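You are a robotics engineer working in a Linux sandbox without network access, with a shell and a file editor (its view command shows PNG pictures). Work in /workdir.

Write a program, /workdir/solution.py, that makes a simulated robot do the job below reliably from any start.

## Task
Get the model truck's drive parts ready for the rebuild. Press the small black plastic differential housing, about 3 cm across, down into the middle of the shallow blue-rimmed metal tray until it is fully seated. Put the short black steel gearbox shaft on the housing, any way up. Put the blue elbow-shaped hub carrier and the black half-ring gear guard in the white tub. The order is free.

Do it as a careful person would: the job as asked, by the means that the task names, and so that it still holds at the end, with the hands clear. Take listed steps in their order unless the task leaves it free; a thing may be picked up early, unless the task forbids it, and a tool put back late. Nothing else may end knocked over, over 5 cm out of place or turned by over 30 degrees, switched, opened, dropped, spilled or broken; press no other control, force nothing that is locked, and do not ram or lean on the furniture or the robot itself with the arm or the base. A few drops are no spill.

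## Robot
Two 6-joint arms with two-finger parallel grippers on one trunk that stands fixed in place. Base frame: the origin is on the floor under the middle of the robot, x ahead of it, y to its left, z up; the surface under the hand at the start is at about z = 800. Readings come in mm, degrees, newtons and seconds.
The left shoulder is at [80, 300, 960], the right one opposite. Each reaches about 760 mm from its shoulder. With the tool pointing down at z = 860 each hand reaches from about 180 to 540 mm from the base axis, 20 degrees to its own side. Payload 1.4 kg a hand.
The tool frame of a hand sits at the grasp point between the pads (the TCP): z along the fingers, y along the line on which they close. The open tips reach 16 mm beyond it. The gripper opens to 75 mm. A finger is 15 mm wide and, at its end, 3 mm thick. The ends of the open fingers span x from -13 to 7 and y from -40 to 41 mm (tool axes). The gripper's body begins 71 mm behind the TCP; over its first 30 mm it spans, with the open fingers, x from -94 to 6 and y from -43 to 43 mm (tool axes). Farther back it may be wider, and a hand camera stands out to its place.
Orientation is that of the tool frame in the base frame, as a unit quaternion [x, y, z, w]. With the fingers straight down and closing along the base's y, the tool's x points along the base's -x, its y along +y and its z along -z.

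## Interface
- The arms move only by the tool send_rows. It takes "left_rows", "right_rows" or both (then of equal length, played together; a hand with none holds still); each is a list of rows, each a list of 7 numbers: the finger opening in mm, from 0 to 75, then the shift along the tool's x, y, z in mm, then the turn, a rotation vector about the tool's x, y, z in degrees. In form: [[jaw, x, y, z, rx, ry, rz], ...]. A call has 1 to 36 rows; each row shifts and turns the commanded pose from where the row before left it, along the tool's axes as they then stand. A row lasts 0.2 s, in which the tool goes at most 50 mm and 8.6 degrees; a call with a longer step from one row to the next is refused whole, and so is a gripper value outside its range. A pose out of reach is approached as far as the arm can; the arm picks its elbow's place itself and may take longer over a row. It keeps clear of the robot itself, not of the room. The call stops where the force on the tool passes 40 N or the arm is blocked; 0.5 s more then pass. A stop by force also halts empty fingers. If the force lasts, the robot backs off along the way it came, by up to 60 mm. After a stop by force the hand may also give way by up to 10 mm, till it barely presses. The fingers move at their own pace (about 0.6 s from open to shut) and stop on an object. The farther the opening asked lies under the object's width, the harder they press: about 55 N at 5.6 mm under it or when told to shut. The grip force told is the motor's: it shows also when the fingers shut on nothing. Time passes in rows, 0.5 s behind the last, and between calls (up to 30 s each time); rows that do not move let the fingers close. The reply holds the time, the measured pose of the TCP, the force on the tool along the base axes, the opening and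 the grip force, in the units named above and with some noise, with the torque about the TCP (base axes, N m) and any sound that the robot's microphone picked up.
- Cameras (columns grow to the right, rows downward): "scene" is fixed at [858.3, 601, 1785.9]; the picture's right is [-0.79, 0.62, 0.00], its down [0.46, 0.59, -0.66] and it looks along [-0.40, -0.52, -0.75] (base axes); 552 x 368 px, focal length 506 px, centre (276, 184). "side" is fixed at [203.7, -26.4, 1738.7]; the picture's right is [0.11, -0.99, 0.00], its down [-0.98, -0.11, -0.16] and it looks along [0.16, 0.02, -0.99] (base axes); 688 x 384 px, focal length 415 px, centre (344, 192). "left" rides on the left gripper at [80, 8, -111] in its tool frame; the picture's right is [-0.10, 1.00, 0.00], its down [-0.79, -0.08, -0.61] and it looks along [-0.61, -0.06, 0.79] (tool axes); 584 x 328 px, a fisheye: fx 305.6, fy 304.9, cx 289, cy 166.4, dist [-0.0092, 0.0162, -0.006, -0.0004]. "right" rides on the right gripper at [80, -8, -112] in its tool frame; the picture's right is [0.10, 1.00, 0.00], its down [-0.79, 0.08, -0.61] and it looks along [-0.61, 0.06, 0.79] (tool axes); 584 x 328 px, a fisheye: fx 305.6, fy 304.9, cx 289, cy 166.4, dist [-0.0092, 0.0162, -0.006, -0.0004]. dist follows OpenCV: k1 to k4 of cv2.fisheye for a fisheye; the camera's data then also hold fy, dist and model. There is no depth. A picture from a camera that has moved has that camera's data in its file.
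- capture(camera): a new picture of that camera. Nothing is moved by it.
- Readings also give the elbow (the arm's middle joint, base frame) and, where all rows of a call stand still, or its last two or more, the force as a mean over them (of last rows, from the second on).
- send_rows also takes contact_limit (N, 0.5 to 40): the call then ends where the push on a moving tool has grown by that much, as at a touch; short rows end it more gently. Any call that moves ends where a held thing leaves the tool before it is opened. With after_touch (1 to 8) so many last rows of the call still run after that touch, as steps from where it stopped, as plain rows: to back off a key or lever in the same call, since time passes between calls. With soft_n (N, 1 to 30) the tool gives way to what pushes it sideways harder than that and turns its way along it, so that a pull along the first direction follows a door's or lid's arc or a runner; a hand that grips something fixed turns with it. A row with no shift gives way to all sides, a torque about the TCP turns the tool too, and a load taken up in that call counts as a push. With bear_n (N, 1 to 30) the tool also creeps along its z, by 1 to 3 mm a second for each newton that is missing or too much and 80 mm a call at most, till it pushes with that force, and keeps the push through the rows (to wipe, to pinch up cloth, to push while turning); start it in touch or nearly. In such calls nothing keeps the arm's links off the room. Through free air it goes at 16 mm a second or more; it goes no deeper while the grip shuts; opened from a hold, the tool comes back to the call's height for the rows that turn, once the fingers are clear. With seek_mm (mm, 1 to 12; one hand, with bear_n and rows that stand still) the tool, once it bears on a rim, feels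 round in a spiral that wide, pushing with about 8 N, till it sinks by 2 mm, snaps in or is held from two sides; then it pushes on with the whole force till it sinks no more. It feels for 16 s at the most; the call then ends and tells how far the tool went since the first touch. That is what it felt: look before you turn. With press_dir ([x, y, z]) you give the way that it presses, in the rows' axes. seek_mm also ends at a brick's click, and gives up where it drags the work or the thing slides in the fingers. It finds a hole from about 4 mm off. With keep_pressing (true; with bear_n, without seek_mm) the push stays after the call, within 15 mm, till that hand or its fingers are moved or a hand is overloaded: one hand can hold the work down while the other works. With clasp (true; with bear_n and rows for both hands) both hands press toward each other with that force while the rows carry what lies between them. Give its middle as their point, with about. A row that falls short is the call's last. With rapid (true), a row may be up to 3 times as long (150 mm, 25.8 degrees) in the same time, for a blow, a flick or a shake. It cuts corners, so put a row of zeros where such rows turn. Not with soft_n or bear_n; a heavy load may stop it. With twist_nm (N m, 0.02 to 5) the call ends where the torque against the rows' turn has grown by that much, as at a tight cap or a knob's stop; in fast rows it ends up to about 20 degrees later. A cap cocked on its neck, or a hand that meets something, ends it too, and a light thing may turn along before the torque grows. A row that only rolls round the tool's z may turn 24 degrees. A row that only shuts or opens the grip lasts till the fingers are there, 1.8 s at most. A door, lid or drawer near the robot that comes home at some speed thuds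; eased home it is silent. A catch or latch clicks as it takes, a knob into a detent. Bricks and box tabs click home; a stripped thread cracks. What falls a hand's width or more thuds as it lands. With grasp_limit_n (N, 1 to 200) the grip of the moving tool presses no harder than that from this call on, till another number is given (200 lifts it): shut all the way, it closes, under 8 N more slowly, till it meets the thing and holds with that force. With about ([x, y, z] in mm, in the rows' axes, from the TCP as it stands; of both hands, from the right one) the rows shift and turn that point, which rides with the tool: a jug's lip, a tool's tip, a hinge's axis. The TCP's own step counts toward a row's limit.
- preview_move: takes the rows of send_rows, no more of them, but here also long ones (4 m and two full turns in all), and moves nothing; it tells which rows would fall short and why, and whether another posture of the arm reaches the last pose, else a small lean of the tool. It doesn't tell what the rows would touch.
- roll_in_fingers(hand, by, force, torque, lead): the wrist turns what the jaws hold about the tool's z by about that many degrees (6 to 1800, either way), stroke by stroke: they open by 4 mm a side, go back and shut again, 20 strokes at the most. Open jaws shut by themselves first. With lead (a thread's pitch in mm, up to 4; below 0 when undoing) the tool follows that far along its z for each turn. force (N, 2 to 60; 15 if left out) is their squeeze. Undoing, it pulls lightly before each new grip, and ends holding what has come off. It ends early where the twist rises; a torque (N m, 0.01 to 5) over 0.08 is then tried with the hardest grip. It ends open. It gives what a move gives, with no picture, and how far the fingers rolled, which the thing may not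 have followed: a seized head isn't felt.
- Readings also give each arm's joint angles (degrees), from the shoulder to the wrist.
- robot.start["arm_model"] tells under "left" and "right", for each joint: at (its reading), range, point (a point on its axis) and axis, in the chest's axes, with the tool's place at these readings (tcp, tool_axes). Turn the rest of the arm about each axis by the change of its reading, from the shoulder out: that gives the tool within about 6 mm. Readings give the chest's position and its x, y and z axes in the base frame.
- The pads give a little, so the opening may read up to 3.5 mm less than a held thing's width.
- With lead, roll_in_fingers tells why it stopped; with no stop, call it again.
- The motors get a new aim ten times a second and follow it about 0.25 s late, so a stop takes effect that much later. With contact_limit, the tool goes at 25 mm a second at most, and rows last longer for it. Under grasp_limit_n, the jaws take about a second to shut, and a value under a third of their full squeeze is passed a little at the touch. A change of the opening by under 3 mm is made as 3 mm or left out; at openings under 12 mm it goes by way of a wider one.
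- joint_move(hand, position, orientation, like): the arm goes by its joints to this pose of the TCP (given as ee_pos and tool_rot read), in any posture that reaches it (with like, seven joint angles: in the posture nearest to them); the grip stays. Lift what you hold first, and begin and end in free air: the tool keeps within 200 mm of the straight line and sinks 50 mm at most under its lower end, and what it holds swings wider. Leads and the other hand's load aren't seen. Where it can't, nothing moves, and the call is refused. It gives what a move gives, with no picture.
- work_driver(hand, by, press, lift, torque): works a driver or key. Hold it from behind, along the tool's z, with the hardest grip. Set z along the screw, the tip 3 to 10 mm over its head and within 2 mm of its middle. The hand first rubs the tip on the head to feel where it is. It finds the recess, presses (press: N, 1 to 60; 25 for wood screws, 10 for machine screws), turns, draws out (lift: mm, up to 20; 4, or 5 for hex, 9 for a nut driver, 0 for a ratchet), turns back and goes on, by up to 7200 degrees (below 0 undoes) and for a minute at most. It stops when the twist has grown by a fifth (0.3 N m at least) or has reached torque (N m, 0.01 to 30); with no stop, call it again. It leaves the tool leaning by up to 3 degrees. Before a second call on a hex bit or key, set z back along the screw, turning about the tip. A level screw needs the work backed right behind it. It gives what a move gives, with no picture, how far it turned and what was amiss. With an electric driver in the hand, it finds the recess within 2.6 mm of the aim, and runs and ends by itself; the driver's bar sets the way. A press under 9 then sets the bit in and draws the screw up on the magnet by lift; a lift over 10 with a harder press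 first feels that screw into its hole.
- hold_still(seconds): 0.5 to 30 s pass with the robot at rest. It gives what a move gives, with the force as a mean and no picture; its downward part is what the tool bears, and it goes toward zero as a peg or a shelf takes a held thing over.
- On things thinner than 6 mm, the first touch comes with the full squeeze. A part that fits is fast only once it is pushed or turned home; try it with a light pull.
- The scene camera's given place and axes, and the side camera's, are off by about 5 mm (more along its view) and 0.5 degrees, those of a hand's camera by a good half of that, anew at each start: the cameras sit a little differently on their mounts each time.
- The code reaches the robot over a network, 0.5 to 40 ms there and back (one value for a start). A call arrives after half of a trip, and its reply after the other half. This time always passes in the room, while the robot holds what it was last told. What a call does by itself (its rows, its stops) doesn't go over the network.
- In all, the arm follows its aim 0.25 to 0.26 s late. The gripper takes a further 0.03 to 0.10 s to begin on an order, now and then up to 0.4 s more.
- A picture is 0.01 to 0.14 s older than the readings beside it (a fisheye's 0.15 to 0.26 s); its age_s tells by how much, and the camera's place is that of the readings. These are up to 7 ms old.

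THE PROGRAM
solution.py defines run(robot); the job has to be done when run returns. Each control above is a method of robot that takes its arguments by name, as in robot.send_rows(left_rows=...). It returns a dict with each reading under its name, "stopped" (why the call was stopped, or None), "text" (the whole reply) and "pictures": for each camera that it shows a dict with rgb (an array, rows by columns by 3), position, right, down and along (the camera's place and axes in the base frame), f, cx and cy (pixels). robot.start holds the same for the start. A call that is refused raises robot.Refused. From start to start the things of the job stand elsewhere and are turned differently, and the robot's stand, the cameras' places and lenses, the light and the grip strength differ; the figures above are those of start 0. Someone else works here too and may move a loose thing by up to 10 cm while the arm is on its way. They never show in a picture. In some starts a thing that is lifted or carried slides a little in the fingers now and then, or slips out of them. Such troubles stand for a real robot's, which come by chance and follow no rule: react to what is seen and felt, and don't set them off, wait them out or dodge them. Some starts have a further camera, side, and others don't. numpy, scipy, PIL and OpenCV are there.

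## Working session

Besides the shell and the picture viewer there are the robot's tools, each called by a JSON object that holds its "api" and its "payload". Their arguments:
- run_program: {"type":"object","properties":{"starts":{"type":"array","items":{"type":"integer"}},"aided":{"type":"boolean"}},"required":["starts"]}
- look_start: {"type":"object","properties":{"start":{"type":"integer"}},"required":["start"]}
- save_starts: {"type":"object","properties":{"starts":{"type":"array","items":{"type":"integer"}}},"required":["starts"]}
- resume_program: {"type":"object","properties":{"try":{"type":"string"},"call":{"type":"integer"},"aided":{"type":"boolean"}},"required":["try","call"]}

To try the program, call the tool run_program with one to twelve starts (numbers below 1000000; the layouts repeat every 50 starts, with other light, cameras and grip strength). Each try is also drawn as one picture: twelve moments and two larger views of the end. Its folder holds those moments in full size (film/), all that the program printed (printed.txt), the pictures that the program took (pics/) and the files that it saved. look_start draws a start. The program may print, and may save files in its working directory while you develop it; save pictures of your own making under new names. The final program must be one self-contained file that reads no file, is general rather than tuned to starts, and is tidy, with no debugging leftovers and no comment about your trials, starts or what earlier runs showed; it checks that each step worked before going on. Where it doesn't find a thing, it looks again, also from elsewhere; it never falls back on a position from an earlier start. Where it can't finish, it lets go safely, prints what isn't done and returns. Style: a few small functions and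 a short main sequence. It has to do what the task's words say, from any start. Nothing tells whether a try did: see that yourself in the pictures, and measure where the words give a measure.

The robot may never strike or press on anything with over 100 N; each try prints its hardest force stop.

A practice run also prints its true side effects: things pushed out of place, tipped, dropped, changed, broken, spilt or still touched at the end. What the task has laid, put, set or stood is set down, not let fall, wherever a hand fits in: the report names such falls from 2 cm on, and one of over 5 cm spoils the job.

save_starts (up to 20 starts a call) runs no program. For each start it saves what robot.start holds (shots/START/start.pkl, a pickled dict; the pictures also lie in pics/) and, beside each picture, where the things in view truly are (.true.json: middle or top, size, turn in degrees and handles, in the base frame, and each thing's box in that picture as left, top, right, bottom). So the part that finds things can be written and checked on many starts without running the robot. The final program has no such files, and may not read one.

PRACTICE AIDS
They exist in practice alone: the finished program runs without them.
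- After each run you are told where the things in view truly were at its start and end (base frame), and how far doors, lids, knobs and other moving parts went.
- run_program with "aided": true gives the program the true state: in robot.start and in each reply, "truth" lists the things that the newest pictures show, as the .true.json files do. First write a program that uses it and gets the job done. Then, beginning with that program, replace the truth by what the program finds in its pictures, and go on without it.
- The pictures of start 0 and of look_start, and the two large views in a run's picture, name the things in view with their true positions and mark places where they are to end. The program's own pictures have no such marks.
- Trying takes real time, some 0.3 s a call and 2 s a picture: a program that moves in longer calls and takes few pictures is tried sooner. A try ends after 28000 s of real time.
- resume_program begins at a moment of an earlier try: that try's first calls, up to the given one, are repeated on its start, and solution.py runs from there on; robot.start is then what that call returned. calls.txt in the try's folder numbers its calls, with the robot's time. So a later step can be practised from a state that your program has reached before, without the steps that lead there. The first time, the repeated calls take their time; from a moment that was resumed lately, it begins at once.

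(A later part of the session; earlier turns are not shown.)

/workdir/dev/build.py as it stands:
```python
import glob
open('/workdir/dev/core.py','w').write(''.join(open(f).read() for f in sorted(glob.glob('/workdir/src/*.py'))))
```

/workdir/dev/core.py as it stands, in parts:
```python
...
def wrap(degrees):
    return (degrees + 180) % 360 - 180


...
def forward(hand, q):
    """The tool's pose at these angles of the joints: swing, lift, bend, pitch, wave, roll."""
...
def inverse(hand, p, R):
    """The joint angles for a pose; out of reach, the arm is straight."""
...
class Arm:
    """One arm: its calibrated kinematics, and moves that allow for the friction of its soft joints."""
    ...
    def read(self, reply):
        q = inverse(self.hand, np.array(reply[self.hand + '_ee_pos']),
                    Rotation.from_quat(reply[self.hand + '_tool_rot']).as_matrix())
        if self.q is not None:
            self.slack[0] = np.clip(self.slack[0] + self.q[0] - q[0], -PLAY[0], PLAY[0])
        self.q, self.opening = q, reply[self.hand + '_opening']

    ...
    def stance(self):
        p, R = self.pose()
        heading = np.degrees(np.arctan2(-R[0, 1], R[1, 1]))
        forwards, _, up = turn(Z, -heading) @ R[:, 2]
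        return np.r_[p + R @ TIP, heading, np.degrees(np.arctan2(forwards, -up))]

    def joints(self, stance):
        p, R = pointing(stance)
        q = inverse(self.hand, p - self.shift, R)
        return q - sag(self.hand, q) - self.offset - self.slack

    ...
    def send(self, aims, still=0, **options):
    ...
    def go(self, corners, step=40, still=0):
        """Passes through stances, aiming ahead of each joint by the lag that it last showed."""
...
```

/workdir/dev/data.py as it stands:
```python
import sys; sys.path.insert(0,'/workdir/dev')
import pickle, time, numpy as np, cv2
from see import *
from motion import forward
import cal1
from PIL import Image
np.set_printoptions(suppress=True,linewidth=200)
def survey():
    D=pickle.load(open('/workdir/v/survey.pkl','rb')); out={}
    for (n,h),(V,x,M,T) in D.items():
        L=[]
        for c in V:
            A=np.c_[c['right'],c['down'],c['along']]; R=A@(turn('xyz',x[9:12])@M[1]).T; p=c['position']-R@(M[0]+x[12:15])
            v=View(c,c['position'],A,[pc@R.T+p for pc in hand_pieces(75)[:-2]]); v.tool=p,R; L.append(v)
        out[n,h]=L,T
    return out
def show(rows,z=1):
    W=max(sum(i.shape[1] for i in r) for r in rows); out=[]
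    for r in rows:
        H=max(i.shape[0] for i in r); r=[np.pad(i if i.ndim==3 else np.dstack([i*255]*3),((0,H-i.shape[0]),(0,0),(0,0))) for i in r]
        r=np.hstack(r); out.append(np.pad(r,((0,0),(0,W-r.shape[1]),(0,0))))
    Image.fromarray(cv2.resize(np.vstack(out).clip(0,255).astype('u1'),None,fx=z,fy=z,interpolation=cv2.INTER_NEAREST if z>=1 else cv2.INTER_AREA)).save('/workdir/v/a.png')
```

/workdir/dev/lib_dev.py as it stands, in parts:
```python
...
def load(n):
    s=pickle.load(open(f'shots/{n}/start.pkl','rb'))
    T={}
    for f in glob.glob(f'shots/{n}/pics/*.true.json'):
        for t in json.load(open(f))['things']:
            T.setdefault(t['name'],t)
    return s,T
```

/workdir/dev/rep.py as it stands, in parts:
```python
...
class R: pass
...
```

```bash
cd /workdir; cat > dev/aims.py <<'E'
from rep import *
def aims(run,hand):
    L=[l for l in pickle.load(open(f'runs/{run}/log.pkl','rb')) if l[0]!='note']; r=R(); r.start=L[0][2]; A=Arm(r,hand); p,Rm=forward(hand,A.q); out=[]
    for j,(n,k,r) in enumerate(L):
        if n=='send_rows' and hand+'_rows' in k:
            for row in k[hand+'_rows']: p=p+Rm@row[1:4]; Rm=Rm@Rotation.from_rotvec(row[4:],degrees=True).as_matrix()
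            A.read(r); out.append((j,len(k[hand+'_rows']),inverse(hand,p,Rm),A.q,r))
            if r['stopped'] or 'out of reach' in r['text']: break
    return out
if __name__=='__main__':
    np.set_printoptions(precision=2,floatmode='fixed',sign=' ')
    O=aims(sys.argv[1],sys.argv[2])
    for (j0,_,a0,q0,r0),(j,n,a,q,r) in zip(O,O[1:]):
        if int(sys.argv[3])<=j<=int(sys.argv[4]): print(j,n,'da',a-a0,'dq',q-q0,'lag',a-q,'dt %.1f'%(r['t']-r0['t']))
E
python dev/aims.py 022_start0 left 152 164; python dev/aims.py 022_start0 left 223 241
```

```text
152 4 da [ 0.11 -1.24  4.11 -4.72  0.48 -0.14] dq [ 0.10 -1.26  4.00 -4.69  0.14 -0.04] lag [ 0.25 -0.35  1.31 -1.10 -0.10 -0.22] dt 1.3
153 1 da [ 0.00  0.00  0.00  0.00 -0.51 -0.09] dq [-0.11 -0.15  0.50 -0.31 -0.08 -0.32] lag [ 0.37 -0.20  0.81 -0.79 -0.53  0.01] dt 0.9
154 1 da [ 0.01  0.09 -0.33  0.22 -0.07  0.16] dq [ 0.14  0.11  0.13 -0.09 -0.17  0.03] lag [ 0.24 -0.22  0.34 -0.48 -0.43  0.13] dt 0.7
155 1 da [-0.01  0.02 -0.42  0.28  0.05  0.13] dq [ 0.02 -0.07 -0.90  0.51 -0.10  0.13] lag [ 0.21 -0.13  0.81 -0.70 -0.28  0.13] dt 0.7
156 1 da [ 0.00 -0.29  1.83 -1.71  0.35  0.15] dq [-0.06 -0.12  1.47 -2.11  0.11 -0.04] lag [ 0.26 -0.30  1.17 -0.31 -0.04  0.33] dt 0.7
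157 1 da [-0.02  0.03 -0.09  0.56  0.04  0.07] dq [ 0.00  0.24  0.49 -0.33 -0.14 -0.02] lag [ 0.24 -0.51  0.59  0.58  0.14  0.42] dt 0.7
158 1 da [-0.02 -0.14 -0.44  0.79  0.14  0.09] dq [ 0.02  0.18  0.26  0.15  0.05  0.06] lag [ 0.19 -0.82 -0.11  1.22  0.23  0.45] dt 0.7
159 1 da [-0.02 -0.26 -0.62  0.68  0.11  0.04] dq [ 0.00  0.02  0.05  0.45  0.01 -0.00] lag [ 0.16 -1.10 -0.78  1.45  0.32  0.50] dt 0.7
160 1 da [-0.02 -0.27 -0.65  0.36  0.10  0.05] dq [ 0.02 -0.28 -0.63  1.08  0.06  0.06] lag [ 0.12 -1.10 -0.80  0.74  0.36  0.49] dt 0.7
161 1 da [-0.02 -0.08 -0.21 -0.39  0.06  0.01] dq [-0.01 -0.81 -1.56  0.93 -0.00  0.43] lag [ 0.10 -0.37  0.55 -0.58  0.42  0.06] dt 0.8
162 1 da [-0.02  0.49  0.88 -1.00  0.06 -0.30] dq [-0.03  0.48  0.89 -0.86  0.05 -0.42] lag [ 0.10 -0.36  0.54 -0.72  0.43  0.18] dt 0.7
163 1 da [-0.02  0.15  0.26 -0.44  0.02 -0.00] dq [-0.01  0.02  0.04 -0.02  0.00 -0.02] lag [ 0.10 -0.22  0.76 -1.14  0.45  0.19] dt 0.7
164 1 da [-0.02  0.14  0.23 -0.42  0.02  0.01] dq [-0.01  0.11  0.19 -0.23  0.09 -0.02] lag [ 0.08 -0.19  0.80 -1.33  0.39  0.22] dt 0.7
223 4 da [ 0.00 -2.01  2.17 -4.37 -0.87 -0.30] dq [-0.16 -2.05  2.26 -4.21 -0.06 -0.65] lag [-0.00 -0.56  1.00 -1.29 -0.38  0.14] dt 1.4
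224 1 da [ 0.49 -0.00 -1.41 -0.16 -0.00  0.42] dq [ 0.36  0.08 -0.10 -0.98 -0.24  0.25] lag [ 0.13 -0.64 -0.30 -0.46 -0.15  0.31] dt 0.7
225 1 da [ 0.02 -0.04 -0.01  0.58  0.14  0.07] dq [ 0.12 -0.15 -0.43  0.35  0.06 -0.00] lag [ 0.04 -0.53  0.12 -0.24 -0.06  0.39] dt 0.7
226 1 da [-0.06  0.06  0.29  0.33  0.10  0.07] dq [-0.08 -0.10 -0.05  0.56  0.20 -0.02] lag [ 0.06 -0.37  0.46 -0.46 -0.17  0.48] dt 0.7
227 1 da [-0.06  0.13  0.33 -0.06 -0.04  0.08] dq [-0.00 -0.03 -0.03  0.04 -0.13  0.33] lag [ 0.00 -0.20  0.82 -0.55 -0.08  0.23] dt 0.7
228 1 da [-0.06  0.15  0.35 -0.08  0.05 -0.14] dq [-0.06  0.06  0.66 -0.28 -0.03  0.13] lag [ 0.00 -0.11  0.51 -0.35 -0.01 -0.04] dt 0.7
229 1 da [-0.06  0.11 -0.11  0.12  0.07 -0.23] dq [-0.02  0.02  0.04 -0.01  0.01 -0.02] lag [-0.03 -0.03  0.36 -0.23  0.05 -0.25] dt 0.7
230 1 da [-0.06  0.09 -0.14  0.12  0.06 -0.22] dq [-0.11  0.09  0.12  0.04  0.06 -0.34] lag [ 0.02 -0.02  0.10 -0.14  0.06 -0.13] dt 0.7
231 1 da [-0.05  0.03 -0.22  0.10  0.02  0.02] dq [-0.01 -0.05 -0.19  0.30 -0.01 -0.03] lag [-0.02  0.06  0.07 -0.34  0.09 -0.07] dt 0.8
232 1 da [-0.05  0.07 -0.09 -0.11  0.03  0.04] dq [ 0.06  0.04 -0.28  0.07 -0.07 -0.03] lag [-0.13  0.08  0.26 -0.53  0.19  0.00] dt 0.7
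233 1 da [-0.11 -1.20  1.43 -1.32  0.35  0.40] dq [ 0.05 -0.37  0.94 -1.24  0.21  0.18] lag [-0.28 -0.75  0.76 -0.61  0.33  0.22] dt 0.7
234 1 da [-0.05 -0.14 -0.17 -0.10 -0.07 -0.06] dq [-0.23 -0.14  0.04 -0.05  0.12 -0.11] lag [-0.10 -0.74  0.54 -0.66  0.14  0.28] dt 0.7
235 1 da [ 0.04 -0.04 -0.20 -0.07 -0.15  0.02] dq [ 0.03 -0.01 -0.01 -0.00 -0.01  0.03] lag [-0.09 -0.77  0.36 -0.72 -0.00  0.26] dt 0.7
236 1 da [ 0.04 -0.03 -0.19 -0.06 -0.15 -0.00] dq [ 0.00 -0.02 -0.05  0.04 -0.00  0.00] lag [-0.06 -0.78  0.22 -0.82 -0.15  0.26] dt 0.7
237 1 da [ 0.04 -0.02 -0.15 -0.09 -0.15 -0.01] dq [-0.02 -0.06 -0.12  0.14 -0.08 -0.05] lag [ 0.00 -0.74  0.18 -1.06 -0.22  0.30] dt 0.7
238 1 da [ 0.04  0.02 -0.07 -0.19 -0.09  0.03] dq [ 0.28 -0.06 -0.12 -0.42 -0.28  0.20] lag [-0.24 -0.65  0.24 -0.82 -0.04  0.13] dt 0.8
239 1 da [ 0.02  0.07  0.01  0.11  0.10 -0.11] dq [-0.09  0.03  0.02 -0.30  0.04 -0.04] lag [-0.14 -0.61  0.23 -0.41  0.02  0.06] dt 0.7
240 1 da [ 0.02  0.05 -0.00  0.32  0.07 -0.08] dq [-0.02  0.02  0.04 -0.01  0.01 -0.02] lag [-0.10 -0.59  0.19 -0.09  0.09 -0.00] dt 0.7
241 1 da [ 0.02  0.03 -0.03  0.32  0.07 -0.07] dq [-0.09 -0.06 -0.13  0.17  0.24  0.04] lag [ 0.01 -0.50  0.29  0.07 -0.08 -0.12] dt 0.7
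```

```bash
cd /workdir; cat > dev/t_noise.py <<'E'
from aims import *
np.set_printoptions(precision=2)
D=[]
for run in ['022_start0','022_start1','022_start3','022_start4','023_start0']:
    for h in SIDE:
        O=aims(run,h)
        for (j0,_,a0,q0,r0),(j,n,a,q,r) in zip(O,O[1:]):
            if np.abs(a-a0).max()<1.01:
                (p0,R0),(p1,R1)=forward(h,a0),forward(h,a)
                D.append((n,np.linalg.norm(p1-p0),np.degrees(Rotation.from_matrix(R0.T@R1).magnitude()),np.abs(q-q0).max(),*(a-a0),*(q-q0),*(a0-q0),*(forward(h,q)[0]-forward(h,q0)[0]),*(p1-p0),r[h+'_ee_pos'][2]))
D=np.array(D); one=D[D[:,0]==1]; z=D[D[:,0]==3]
print('still rows: max dq',np.percentile(z[:,3],[25,50,75,90]))
for lo,hi in ((0,.3),(.3,.6),(.6,1),(1,1.5),(1.5,2.5),(2.5,9)):
    s=one[(one[:,1]>=lo)&(one[:,1]<hi)]; print(lo,hi,len(s),'frac still',(s[:,3]<.07).mean().round(2),'rms move',np.sqrt((s[:,22:25]**2).mean(0)))
s=one[one[:,3]>=.07]
for j in range(6):
    A=np.c_[s[:,4+j],s[:,16+j],np.ones(len(s))]; w=np.linalg.lstsq(A,s[:,10+j],rcond=None)[0]; print(j,w,'res',(s[:,10+j]-A@w).std().round(2),'lag sd',s[:,16+j].std().round(2))
E
python dev/t_noise.py
```

```text
still rows: max dq [0.13 0.34 0.56 0.71]
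0 0.3 0 frac still nan rms move [nan nan nan]
0.3 0.6 3 frac still 0.0 rms move [0.33 0.42 0.24]
0.6 1 76 frac still 0.26 rms move [0.54 0.51 0.9 ]
1 1.5 117 frac still 0.13 rms move [0.91 0.68 1.35]
1.5 2.5 144 frac still 0.06 rms move [1.04 0.88 1.85]
2.5 9 97 frac still 0.02 rms move [1.45 1.06 3.48]
0 [ 0.65  0.18 -0.  ] res 0.07 lag sd 0.16
1 [0.35 0.08 0.01] res 0.17 lag sd 0.77
2 [0.71 0.26 0.01] res 0.39 lag sd 0.68
3 [ 0.77  0.19 -0.03] res 0.38 lag sd 0.7
4 [0.53 0.12 0.01] res 0.12 lag sd 0.29
5 [ 0.63  0.28 -0.01] res 0.12 lag sd 0.23/workdir/dev/t_noise.py:14: RuntimeWarning: Mean of empty slice.
  s=one[(one[:,1]>=lo)&(one[:,1]<hi)]; print(lo,hi,len(s),'frac still',(s[:,3]<.07).mean().round(2),'rms move',np.sqrt((s[:,22:25]**2).mean(0)))
numpy/_core/_methods.py:144: RuntimeWarning: invalid value encountered in scalar divide
  ret = ret.dtype.type(ret / rcount)
numpy/_core/_methods.py:136: RuntimeWarning: invalid value encountered in divide
  ret = um.true_divide(
```

```bash
cd /workdir; cat > dev/exp_noise.py <<'E'
import core
from core import *
def main(robot):
    core.TRACE=lambda *a:None; np.set_printoptions(precision=2,floatmode='fixed',sign=' ')
    A=Arm(robot,'left'); st=np.array([500,60,900,-40,20,.0][:5]); A.go(st)
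    def rep(tag,f,n=8):
        P=[A.stance()[:3]]
        for i in range(n): f(); P.append(A.stance()[:3])
        d=np.diff(P,axis=0); print(tag,'dz',d[:,2],'sd',d.std(0))
    rep('zero row',lambda:A.send([A.aim]))
    rep('hold',lambda:A.read(robot.hold_still(seconds=1)))
    def step(d,n,still=0,**o):
        s=A.stance(); dq=A.joints(s+np.r_[d,0,0])-A.joints(s); A.send(np.linspace(A.aim,A.aim+dq,n+1)[1:],still,**o)
    rep('1mm/1',lambda:step([0,0,-1],1),12); A.go(st)
    rep('1mm/5',lambda:step([0,0,-1],5),12); A.go(st)
    rep('1mm/15',lambda:step([0,0,-1],15),12); A.go(st)
    rep('3mm/1',lambda:step([0,0,-3],1)); A.go(st)
    rep('3mm/6',lambda:step([0,0,-3],6)); A.go(st)
    rep('3mm/20',lambda:step([0,0,-3],20)); A.go(st)
    rep('3mm/6 still',lambda:step([0,0,-3],6,5)); A.go(st)
    rep('3mm/1 contact',lambda:step([0,0,-3],1,contact_limit=30)); A.go(st)
    for n in (1,6,20):
        P=[]
        for i in range(8): A.go(st+[0,0,12,0,0]); A.go(st,step=12.5/n); P.append(A.stance()[:3]-st[:3])
        print('go',n,np.mean(P,0),np.std(P,0))
E
cat > solution.py <<'E'
import sys; sys.path.insert(0,'/workdir/dev')
import wrap, exp_noise
def run(robot): wrap.run(robot,exp_noise.main)
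E
```

```text
(no output)
```

{"api": "run_program", "payload": {"starts": [0], "aided": true}}

```text
start 0: the program ran to its end; ended at 253 s after 149 calls; force stops 0; side effects: none; picture: runs/025_start0/film.png
truly, at the start (base frame, mm): differential housing middle [308.0, 60.0, 806.0], turned -121.0 degrees; blue parts tray top [520.0, 27.0, 802.0], turned -20.0 degrees; gearbox shaft middle [403.0, 73.0, 805.0], turned 139.0 degrees; blue hub carrier middle [429.0, -18.0, 808.0], turned -157.0 degrees; screw tub middle [581.0, -79.0, 834.0], turned 176.0 degrees; gear guard middle [534.0, 135.0, 810.0], turned 102.0 degrees; 8 mm socket screw middle [565.0, 324.0, 804.0], turned -90.0 degrees; swollen battery pack middle [575.0, -300.0, 815.0], turned -85.0 degrees; wire offcut middle [580.0, 265.0, 804.0], turned -90.0 degrees; wire offcut middle [620.0, 246.0, 804.0], turned -90.0 degrees; outer pack socket middle [626.0, 308.0, 806.0], turned -16.0 degrees; black battery lead middle [643.0, 386.0, 852.0]; red battery lead middle [649.0, 384.0, 853.0]; wire offcut middle [562.0, 511.0, 804.0], turned -90.0 degrees; slanted shim middle [675.0, 360.0, 804.0], turned -108.0 degrees; wide wedge shim middle [681.0, 343.0, 804.0], turned -90.0 degrees
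truly, at the end (base frame, mm): differential housing middle [308.0, 60.0, 806.0], turned -121.0 degrees; blue parts tray top [520.0, 27.0, 802.0], turned -20.0 degrees; gearbox shaft middle [403.0, 73.0, 805.0], turned 139.0 degrees; blue hub carrier middle [429.0, -18.0, 808.0], turned -157.0 degrees; screw tub middle [581.0, -79.0, 834.0], turned 176.0 degrees; gear guard middle [534.0, 135.0, 810.0], turned 102.0 degrees; blue parts tray middle [519.0, 30.0, 806.0], turned 0.0 degrees; swollen battery pack middle [575.0, -300.0, 815.0], turned -85.0 degrees; nut driver middle [700.0, 30.0, 815.0], turned 86.0 degrees; wire offcut middle [580.0, 265.0, 804.0], turned -90.0 degrees; wire offcut middle [620.0, 246.0, 804.0], turned -90.0 degrees; battery pack middle [765.0, 80.0, 812.0], turned -89.0 degrees; 8 mm socket screw middle [565.0, 324.0, 804.0], turned -90.0 degrees; outer pack socket middle [626.0, 308.0, 806.0], turned -16.0 degrees; open tin of tip tinner middle [695.0, -315.0, 805.0], turned -90.0 degrees; hex key middle [685.0, -160.0, 802.0], turned -80.0 degrees
```

```bash
cd /workdir; cat runs/025_start0/trace.txt
```

```text
zero row dz [ 0.20  0.00  0.00 -0.00 -0.00  0.00 -0.00  0.00] sd [ 0.03  0.07  0.07]
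hold dz [ 0.00  0.10 -0.20 -0.00 -0.30  0.10 -0.10 -0.00] sd [ 0.12  0.06  0.13]
1mm/1 dz [-0.10 -0.00 -2.60 -0.10  0.29 -0.60 -0.10 -0.81 -1.10 -3.18 -1.00  0.00] sd [ 0.42  0.33  1.04]
1mm/5 dz [-0.00 -0.00 -1.60 -0.00 -1.90 -0.80 -1.69 -2.69 -1.50 -0.90 -1.50 -0.11] sd [ 0.23  0.33  0.86]
1mm/15 dz [ 3.96  0.10  0.20 -0.00  0.38  0.09 -0.10 -0.22 -0.01 -0.20 -0.91 -2.02] sd [ 0.72  0.44  1.32]
3mm/1 dz [-0.50 -6.09 -1.12 -5.38 -4.90 -3.30 -0.72 -2.80] sd [ 0.97  0.48  2.06]
3mm/6 dz [ 0.50 -2.29 -2.81 -4.19 -3.90 -2.40 -2.40 -3.40] sd [ 0.43  0.19  1.35]
3mm/20 dz [ 0.10  0.20 -3.09 -3.87 -1.58 -2.99 -2.37 -1.71] sd [ 0.70  0.40  1.38]
3mm/6 still dz [-0.19 -7.76 -2.20 -2.90 -3.39 -2.80 -3.39 -2.20] sd [ 0.88  0.51  2.00]
3mm/1 contact dz [ 0.30 -0.01 -3.51 -3.69 -2.02 -2.69 -3.70 -0.71] sd [ 0.66  0.42  1.56]
go 1 [-0.45  0.34 -2.06] [ 1.69  0.77  4.59]
go 6 [-0.15 -0.23 -0.24] [ 0.83  0.54  1.83]
go 20 [-0.11  0.16 -0.82] [ 0.63  0.34  1.24]
calls 149 pics 0 t 253.2 real 233
```

```bash
cd /workdir; ls; wc -l src/*.py; cat src/a_base.py
```

```text
dev
lib_dev.py
pics
runs
shots
solution.py
src
start0
v
  123 src/a_base.py
  195 src/b_arm.py
  269 src/c_see.py
  116 src/d_plan.py
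  222 src/e_job.py
  925 total
"""Seats the differential housing in the tray, lays the shaft on it and puts the hub carrier and gear guard in the tub.

Each arm first calibrates itself from the pictures of its hand camera. Things are found by fitting their outlines.
Lengths are in mm and angles in degrees. A thing's pose is (x, y, z of its foot, yaw); a hand's is (position, axes).
"""
from collections import namedtuple

import cv2
import numpy as np
from scipy.optimize import least_squares
from scipy.spatial import cKDTree
from scipy.spatial.transform import Rotation

TABLE = 800.0
X, Y, Z = range(3)
UP = np.array([0.0, 0.0, 1.0])


class Setback(Exception):
    """A step did not go as planned and has to be planned anew."""


# ---------------------------------------------------------------- shapes

def turn(axis, degrees):
    a, i, j = np.radians(degrees), (axis + 1) % 3, (axis + 2) % 3
    R = np.zeros(np.shape(a) + (3, 3))
    R[..., axis, axis] = 1
    R[..., i, i] = R[..., j, j] = np.cos(a)
    R[..., j, i], R[..., i, j] = np.sin(a), -np.sin(a)
    return R


def apply(R, v):
    return (R @ np.asarray(v, float)[..., None])[..., 0]


def wrap(degrees):
    return (degrees + 180) % 360 - 180


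def ramp(value, zero, one):
    return np.clip((value - zero) / (one - zero), 0, 1)


def grid(*axes):
    return np.stack(np.meshgrid(*axes, indexing='ij'), -1).reshape(-1, len(axes)).astype(float)


def arc(radius, x=0.0, y=0.0, angles=range(0, 360, 45)):
    return np.c_[x + radius * np.cos(np.radians(angles)), y + radius * np.sin(np.radians(angles))]


def prism(outline, low, high, taper=1.0):
    """Corners of an upright convex piece; taper scales its foot."""
    xy = np.reshape(outline, (-1, 2)).astype(float)
    return np.r_[np.c_[xy * taper, np.full(len(xy), low)], np.c_[xy, np.full(len(xy), high)]]


def rod(start, end, radius, y, z):
    return prism(arc(radius, y, z), start, end)[:, [2, 0, 1]]


def wall(line, high, thick, taper=1.0):
    return [prism(np.r_[arc(thick / 2, *a), arc(thick / 2, *b)][::2], 0, high, taper) for a, b in zip(line, line[1:])]


def placed(pieces, pose):
    R = turn(Z, pose[3])
    return [piece @ R.T + pose[:3] for piece in pieces]


def compose(pose, local):
    """The poses that are given relative to another pose."""
    local = np.asarray(local, float)
    return np.concatenate([pose[..., :3] + apply(turn(Z, pose[..., 3]), local[..., :3]), pose[..., 3:] + local[..., 3:]], -1)


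def relative(pose, origin):
    return np.concatenate([apply(turn(Z, -origin[..., 3]), pose[..., :3] - origin[..., :3]),
                           wrap(pose[..., 3:4] - origin[..., 3:4])], -1)


TRAY_RIM = np.reshape([-33, -27.5, 31, -14, 33.5, -10, 35, 18.5, 31.5, 21.5, -33, 22.5, -36.5, 19, -36, -24], (-1, 2))
TUB_RIM = arc(57, angles=range(0, 360, 15))
TRAY_FLOOR, TUB_FLOOR, TUB_FLOOR_RADIUS = 2.0, 4.0, 47.0
OUTLINES = {
    'tub': [prism(TUB_RIM, 66, 67)],
    'tray': [prism(TRAY_RIM, 0, 13, 0.9)],
    'carrier': [prism([-21, 8, 5.5, 10, 5.5, 17.5, -19, 17], 0, 17), rod(-3.5, 18, 8, -9, 7.5),
                prism([-17.5, 11, -17.5, -4, -7, -13.5, 7, -9, 3.5, 11], 0, 15), prism(arc(2.5, -7.5, -15.5), 10, 16)],
    'guard': wall(arc(20, 4, -4.5, np.linspace(-16, 213, 8)), 19, 2.2) + [
        prism([-25, -21, -21, 9.5, -11, 19, 1, 20, 4, -0.5], 0, 6), prism([3, 19.5, 16, 11, 22, -10, 0, 0], 0, 9.5)],
    'housing': [prism([-10.4, -5.4, 14.5, -5.6, 10.8, 7.7, -10.4, 3.8], 0, 12), prism(arc(1.7, -10.3, -8.3), 5, 12),
                prism([-15.9, -2.9, -7.7, -4.8, -3, 8, -14.7, 5.8], 0, 5), prism(arc(1.7, 2.5, 7.6), 0, 11.5)],
    'shaft': [rod(-13.2, -3.4, 5, 0, 5), rod(-15.3, 15.8, 2, 0, 5), rod(9.3, 12.1, 3.8, 0, 6)],
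}
SOLIDS = dict(OUTLINES, tub=wall(np.r_[TUB_RIM, TUB_RIM[:1]], 67, 3, 0.86),
              tray=wall(np.r_[TRAY_RIM, TRAY_RIM[:1]] * 0.96, 13, 3, 0.9))
SCREENS = dict(OUTLINES, tub=[prism(TUB_RIM, 0, 67, 0.86)], tray=[])
TRAY_MOUTH = [prism((TRAY_RIM + [0.7, 2.5]) * [0.9, 0.86] - [0.7, 2.5], 12.5, 13)]
RADIUS = {name: max(np.hypot(*piece[:, :2].T).max() for piece in pieces) for name, pieces in OUTLINES.items()}

# A finger's sections along the tool's z: how far back it reaches along x, and how thick it is.
FINGER = np.array([(-68, -82, 34), (-50, -72, 25), (-32, -41, 16), (-12, -24, 8), (4, -12, 4), (16, -1, 2)])
BOXES = np.array([[(-94, -45, -260), (1, 45, -61)], [(0, -16, -129), (74, 16, -113)], [(74, -24, -135), (106, 24, -102)]])
TIP = np.array([2.5, 0.0, 13.0])


def hand_pieces(opening):
    """Both fingers and the gripper's body, in tool axes."""
    h = opening / 2
    return [np.array([(x, side * y, z) for z, back, thick in pair for x in (back, 6) for y in (h, h + thick)])
            for pair in zip(FINGER, FINGER[1:]) for side in (1, -1)] + [grid(*BOXES[0].T)]


def edge_points(pieces):
    """Points a few millimetres apart along the edges of the pieces."""
    points = [np.linspace(piece, np.roll(piece, 1, 0), 12).reshape(-1, 3) for piece in pieces]
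    points = np.vstack(points)
    return points[np.unique((points / 5).round(), axis=0, return_index=True)[1]]
```

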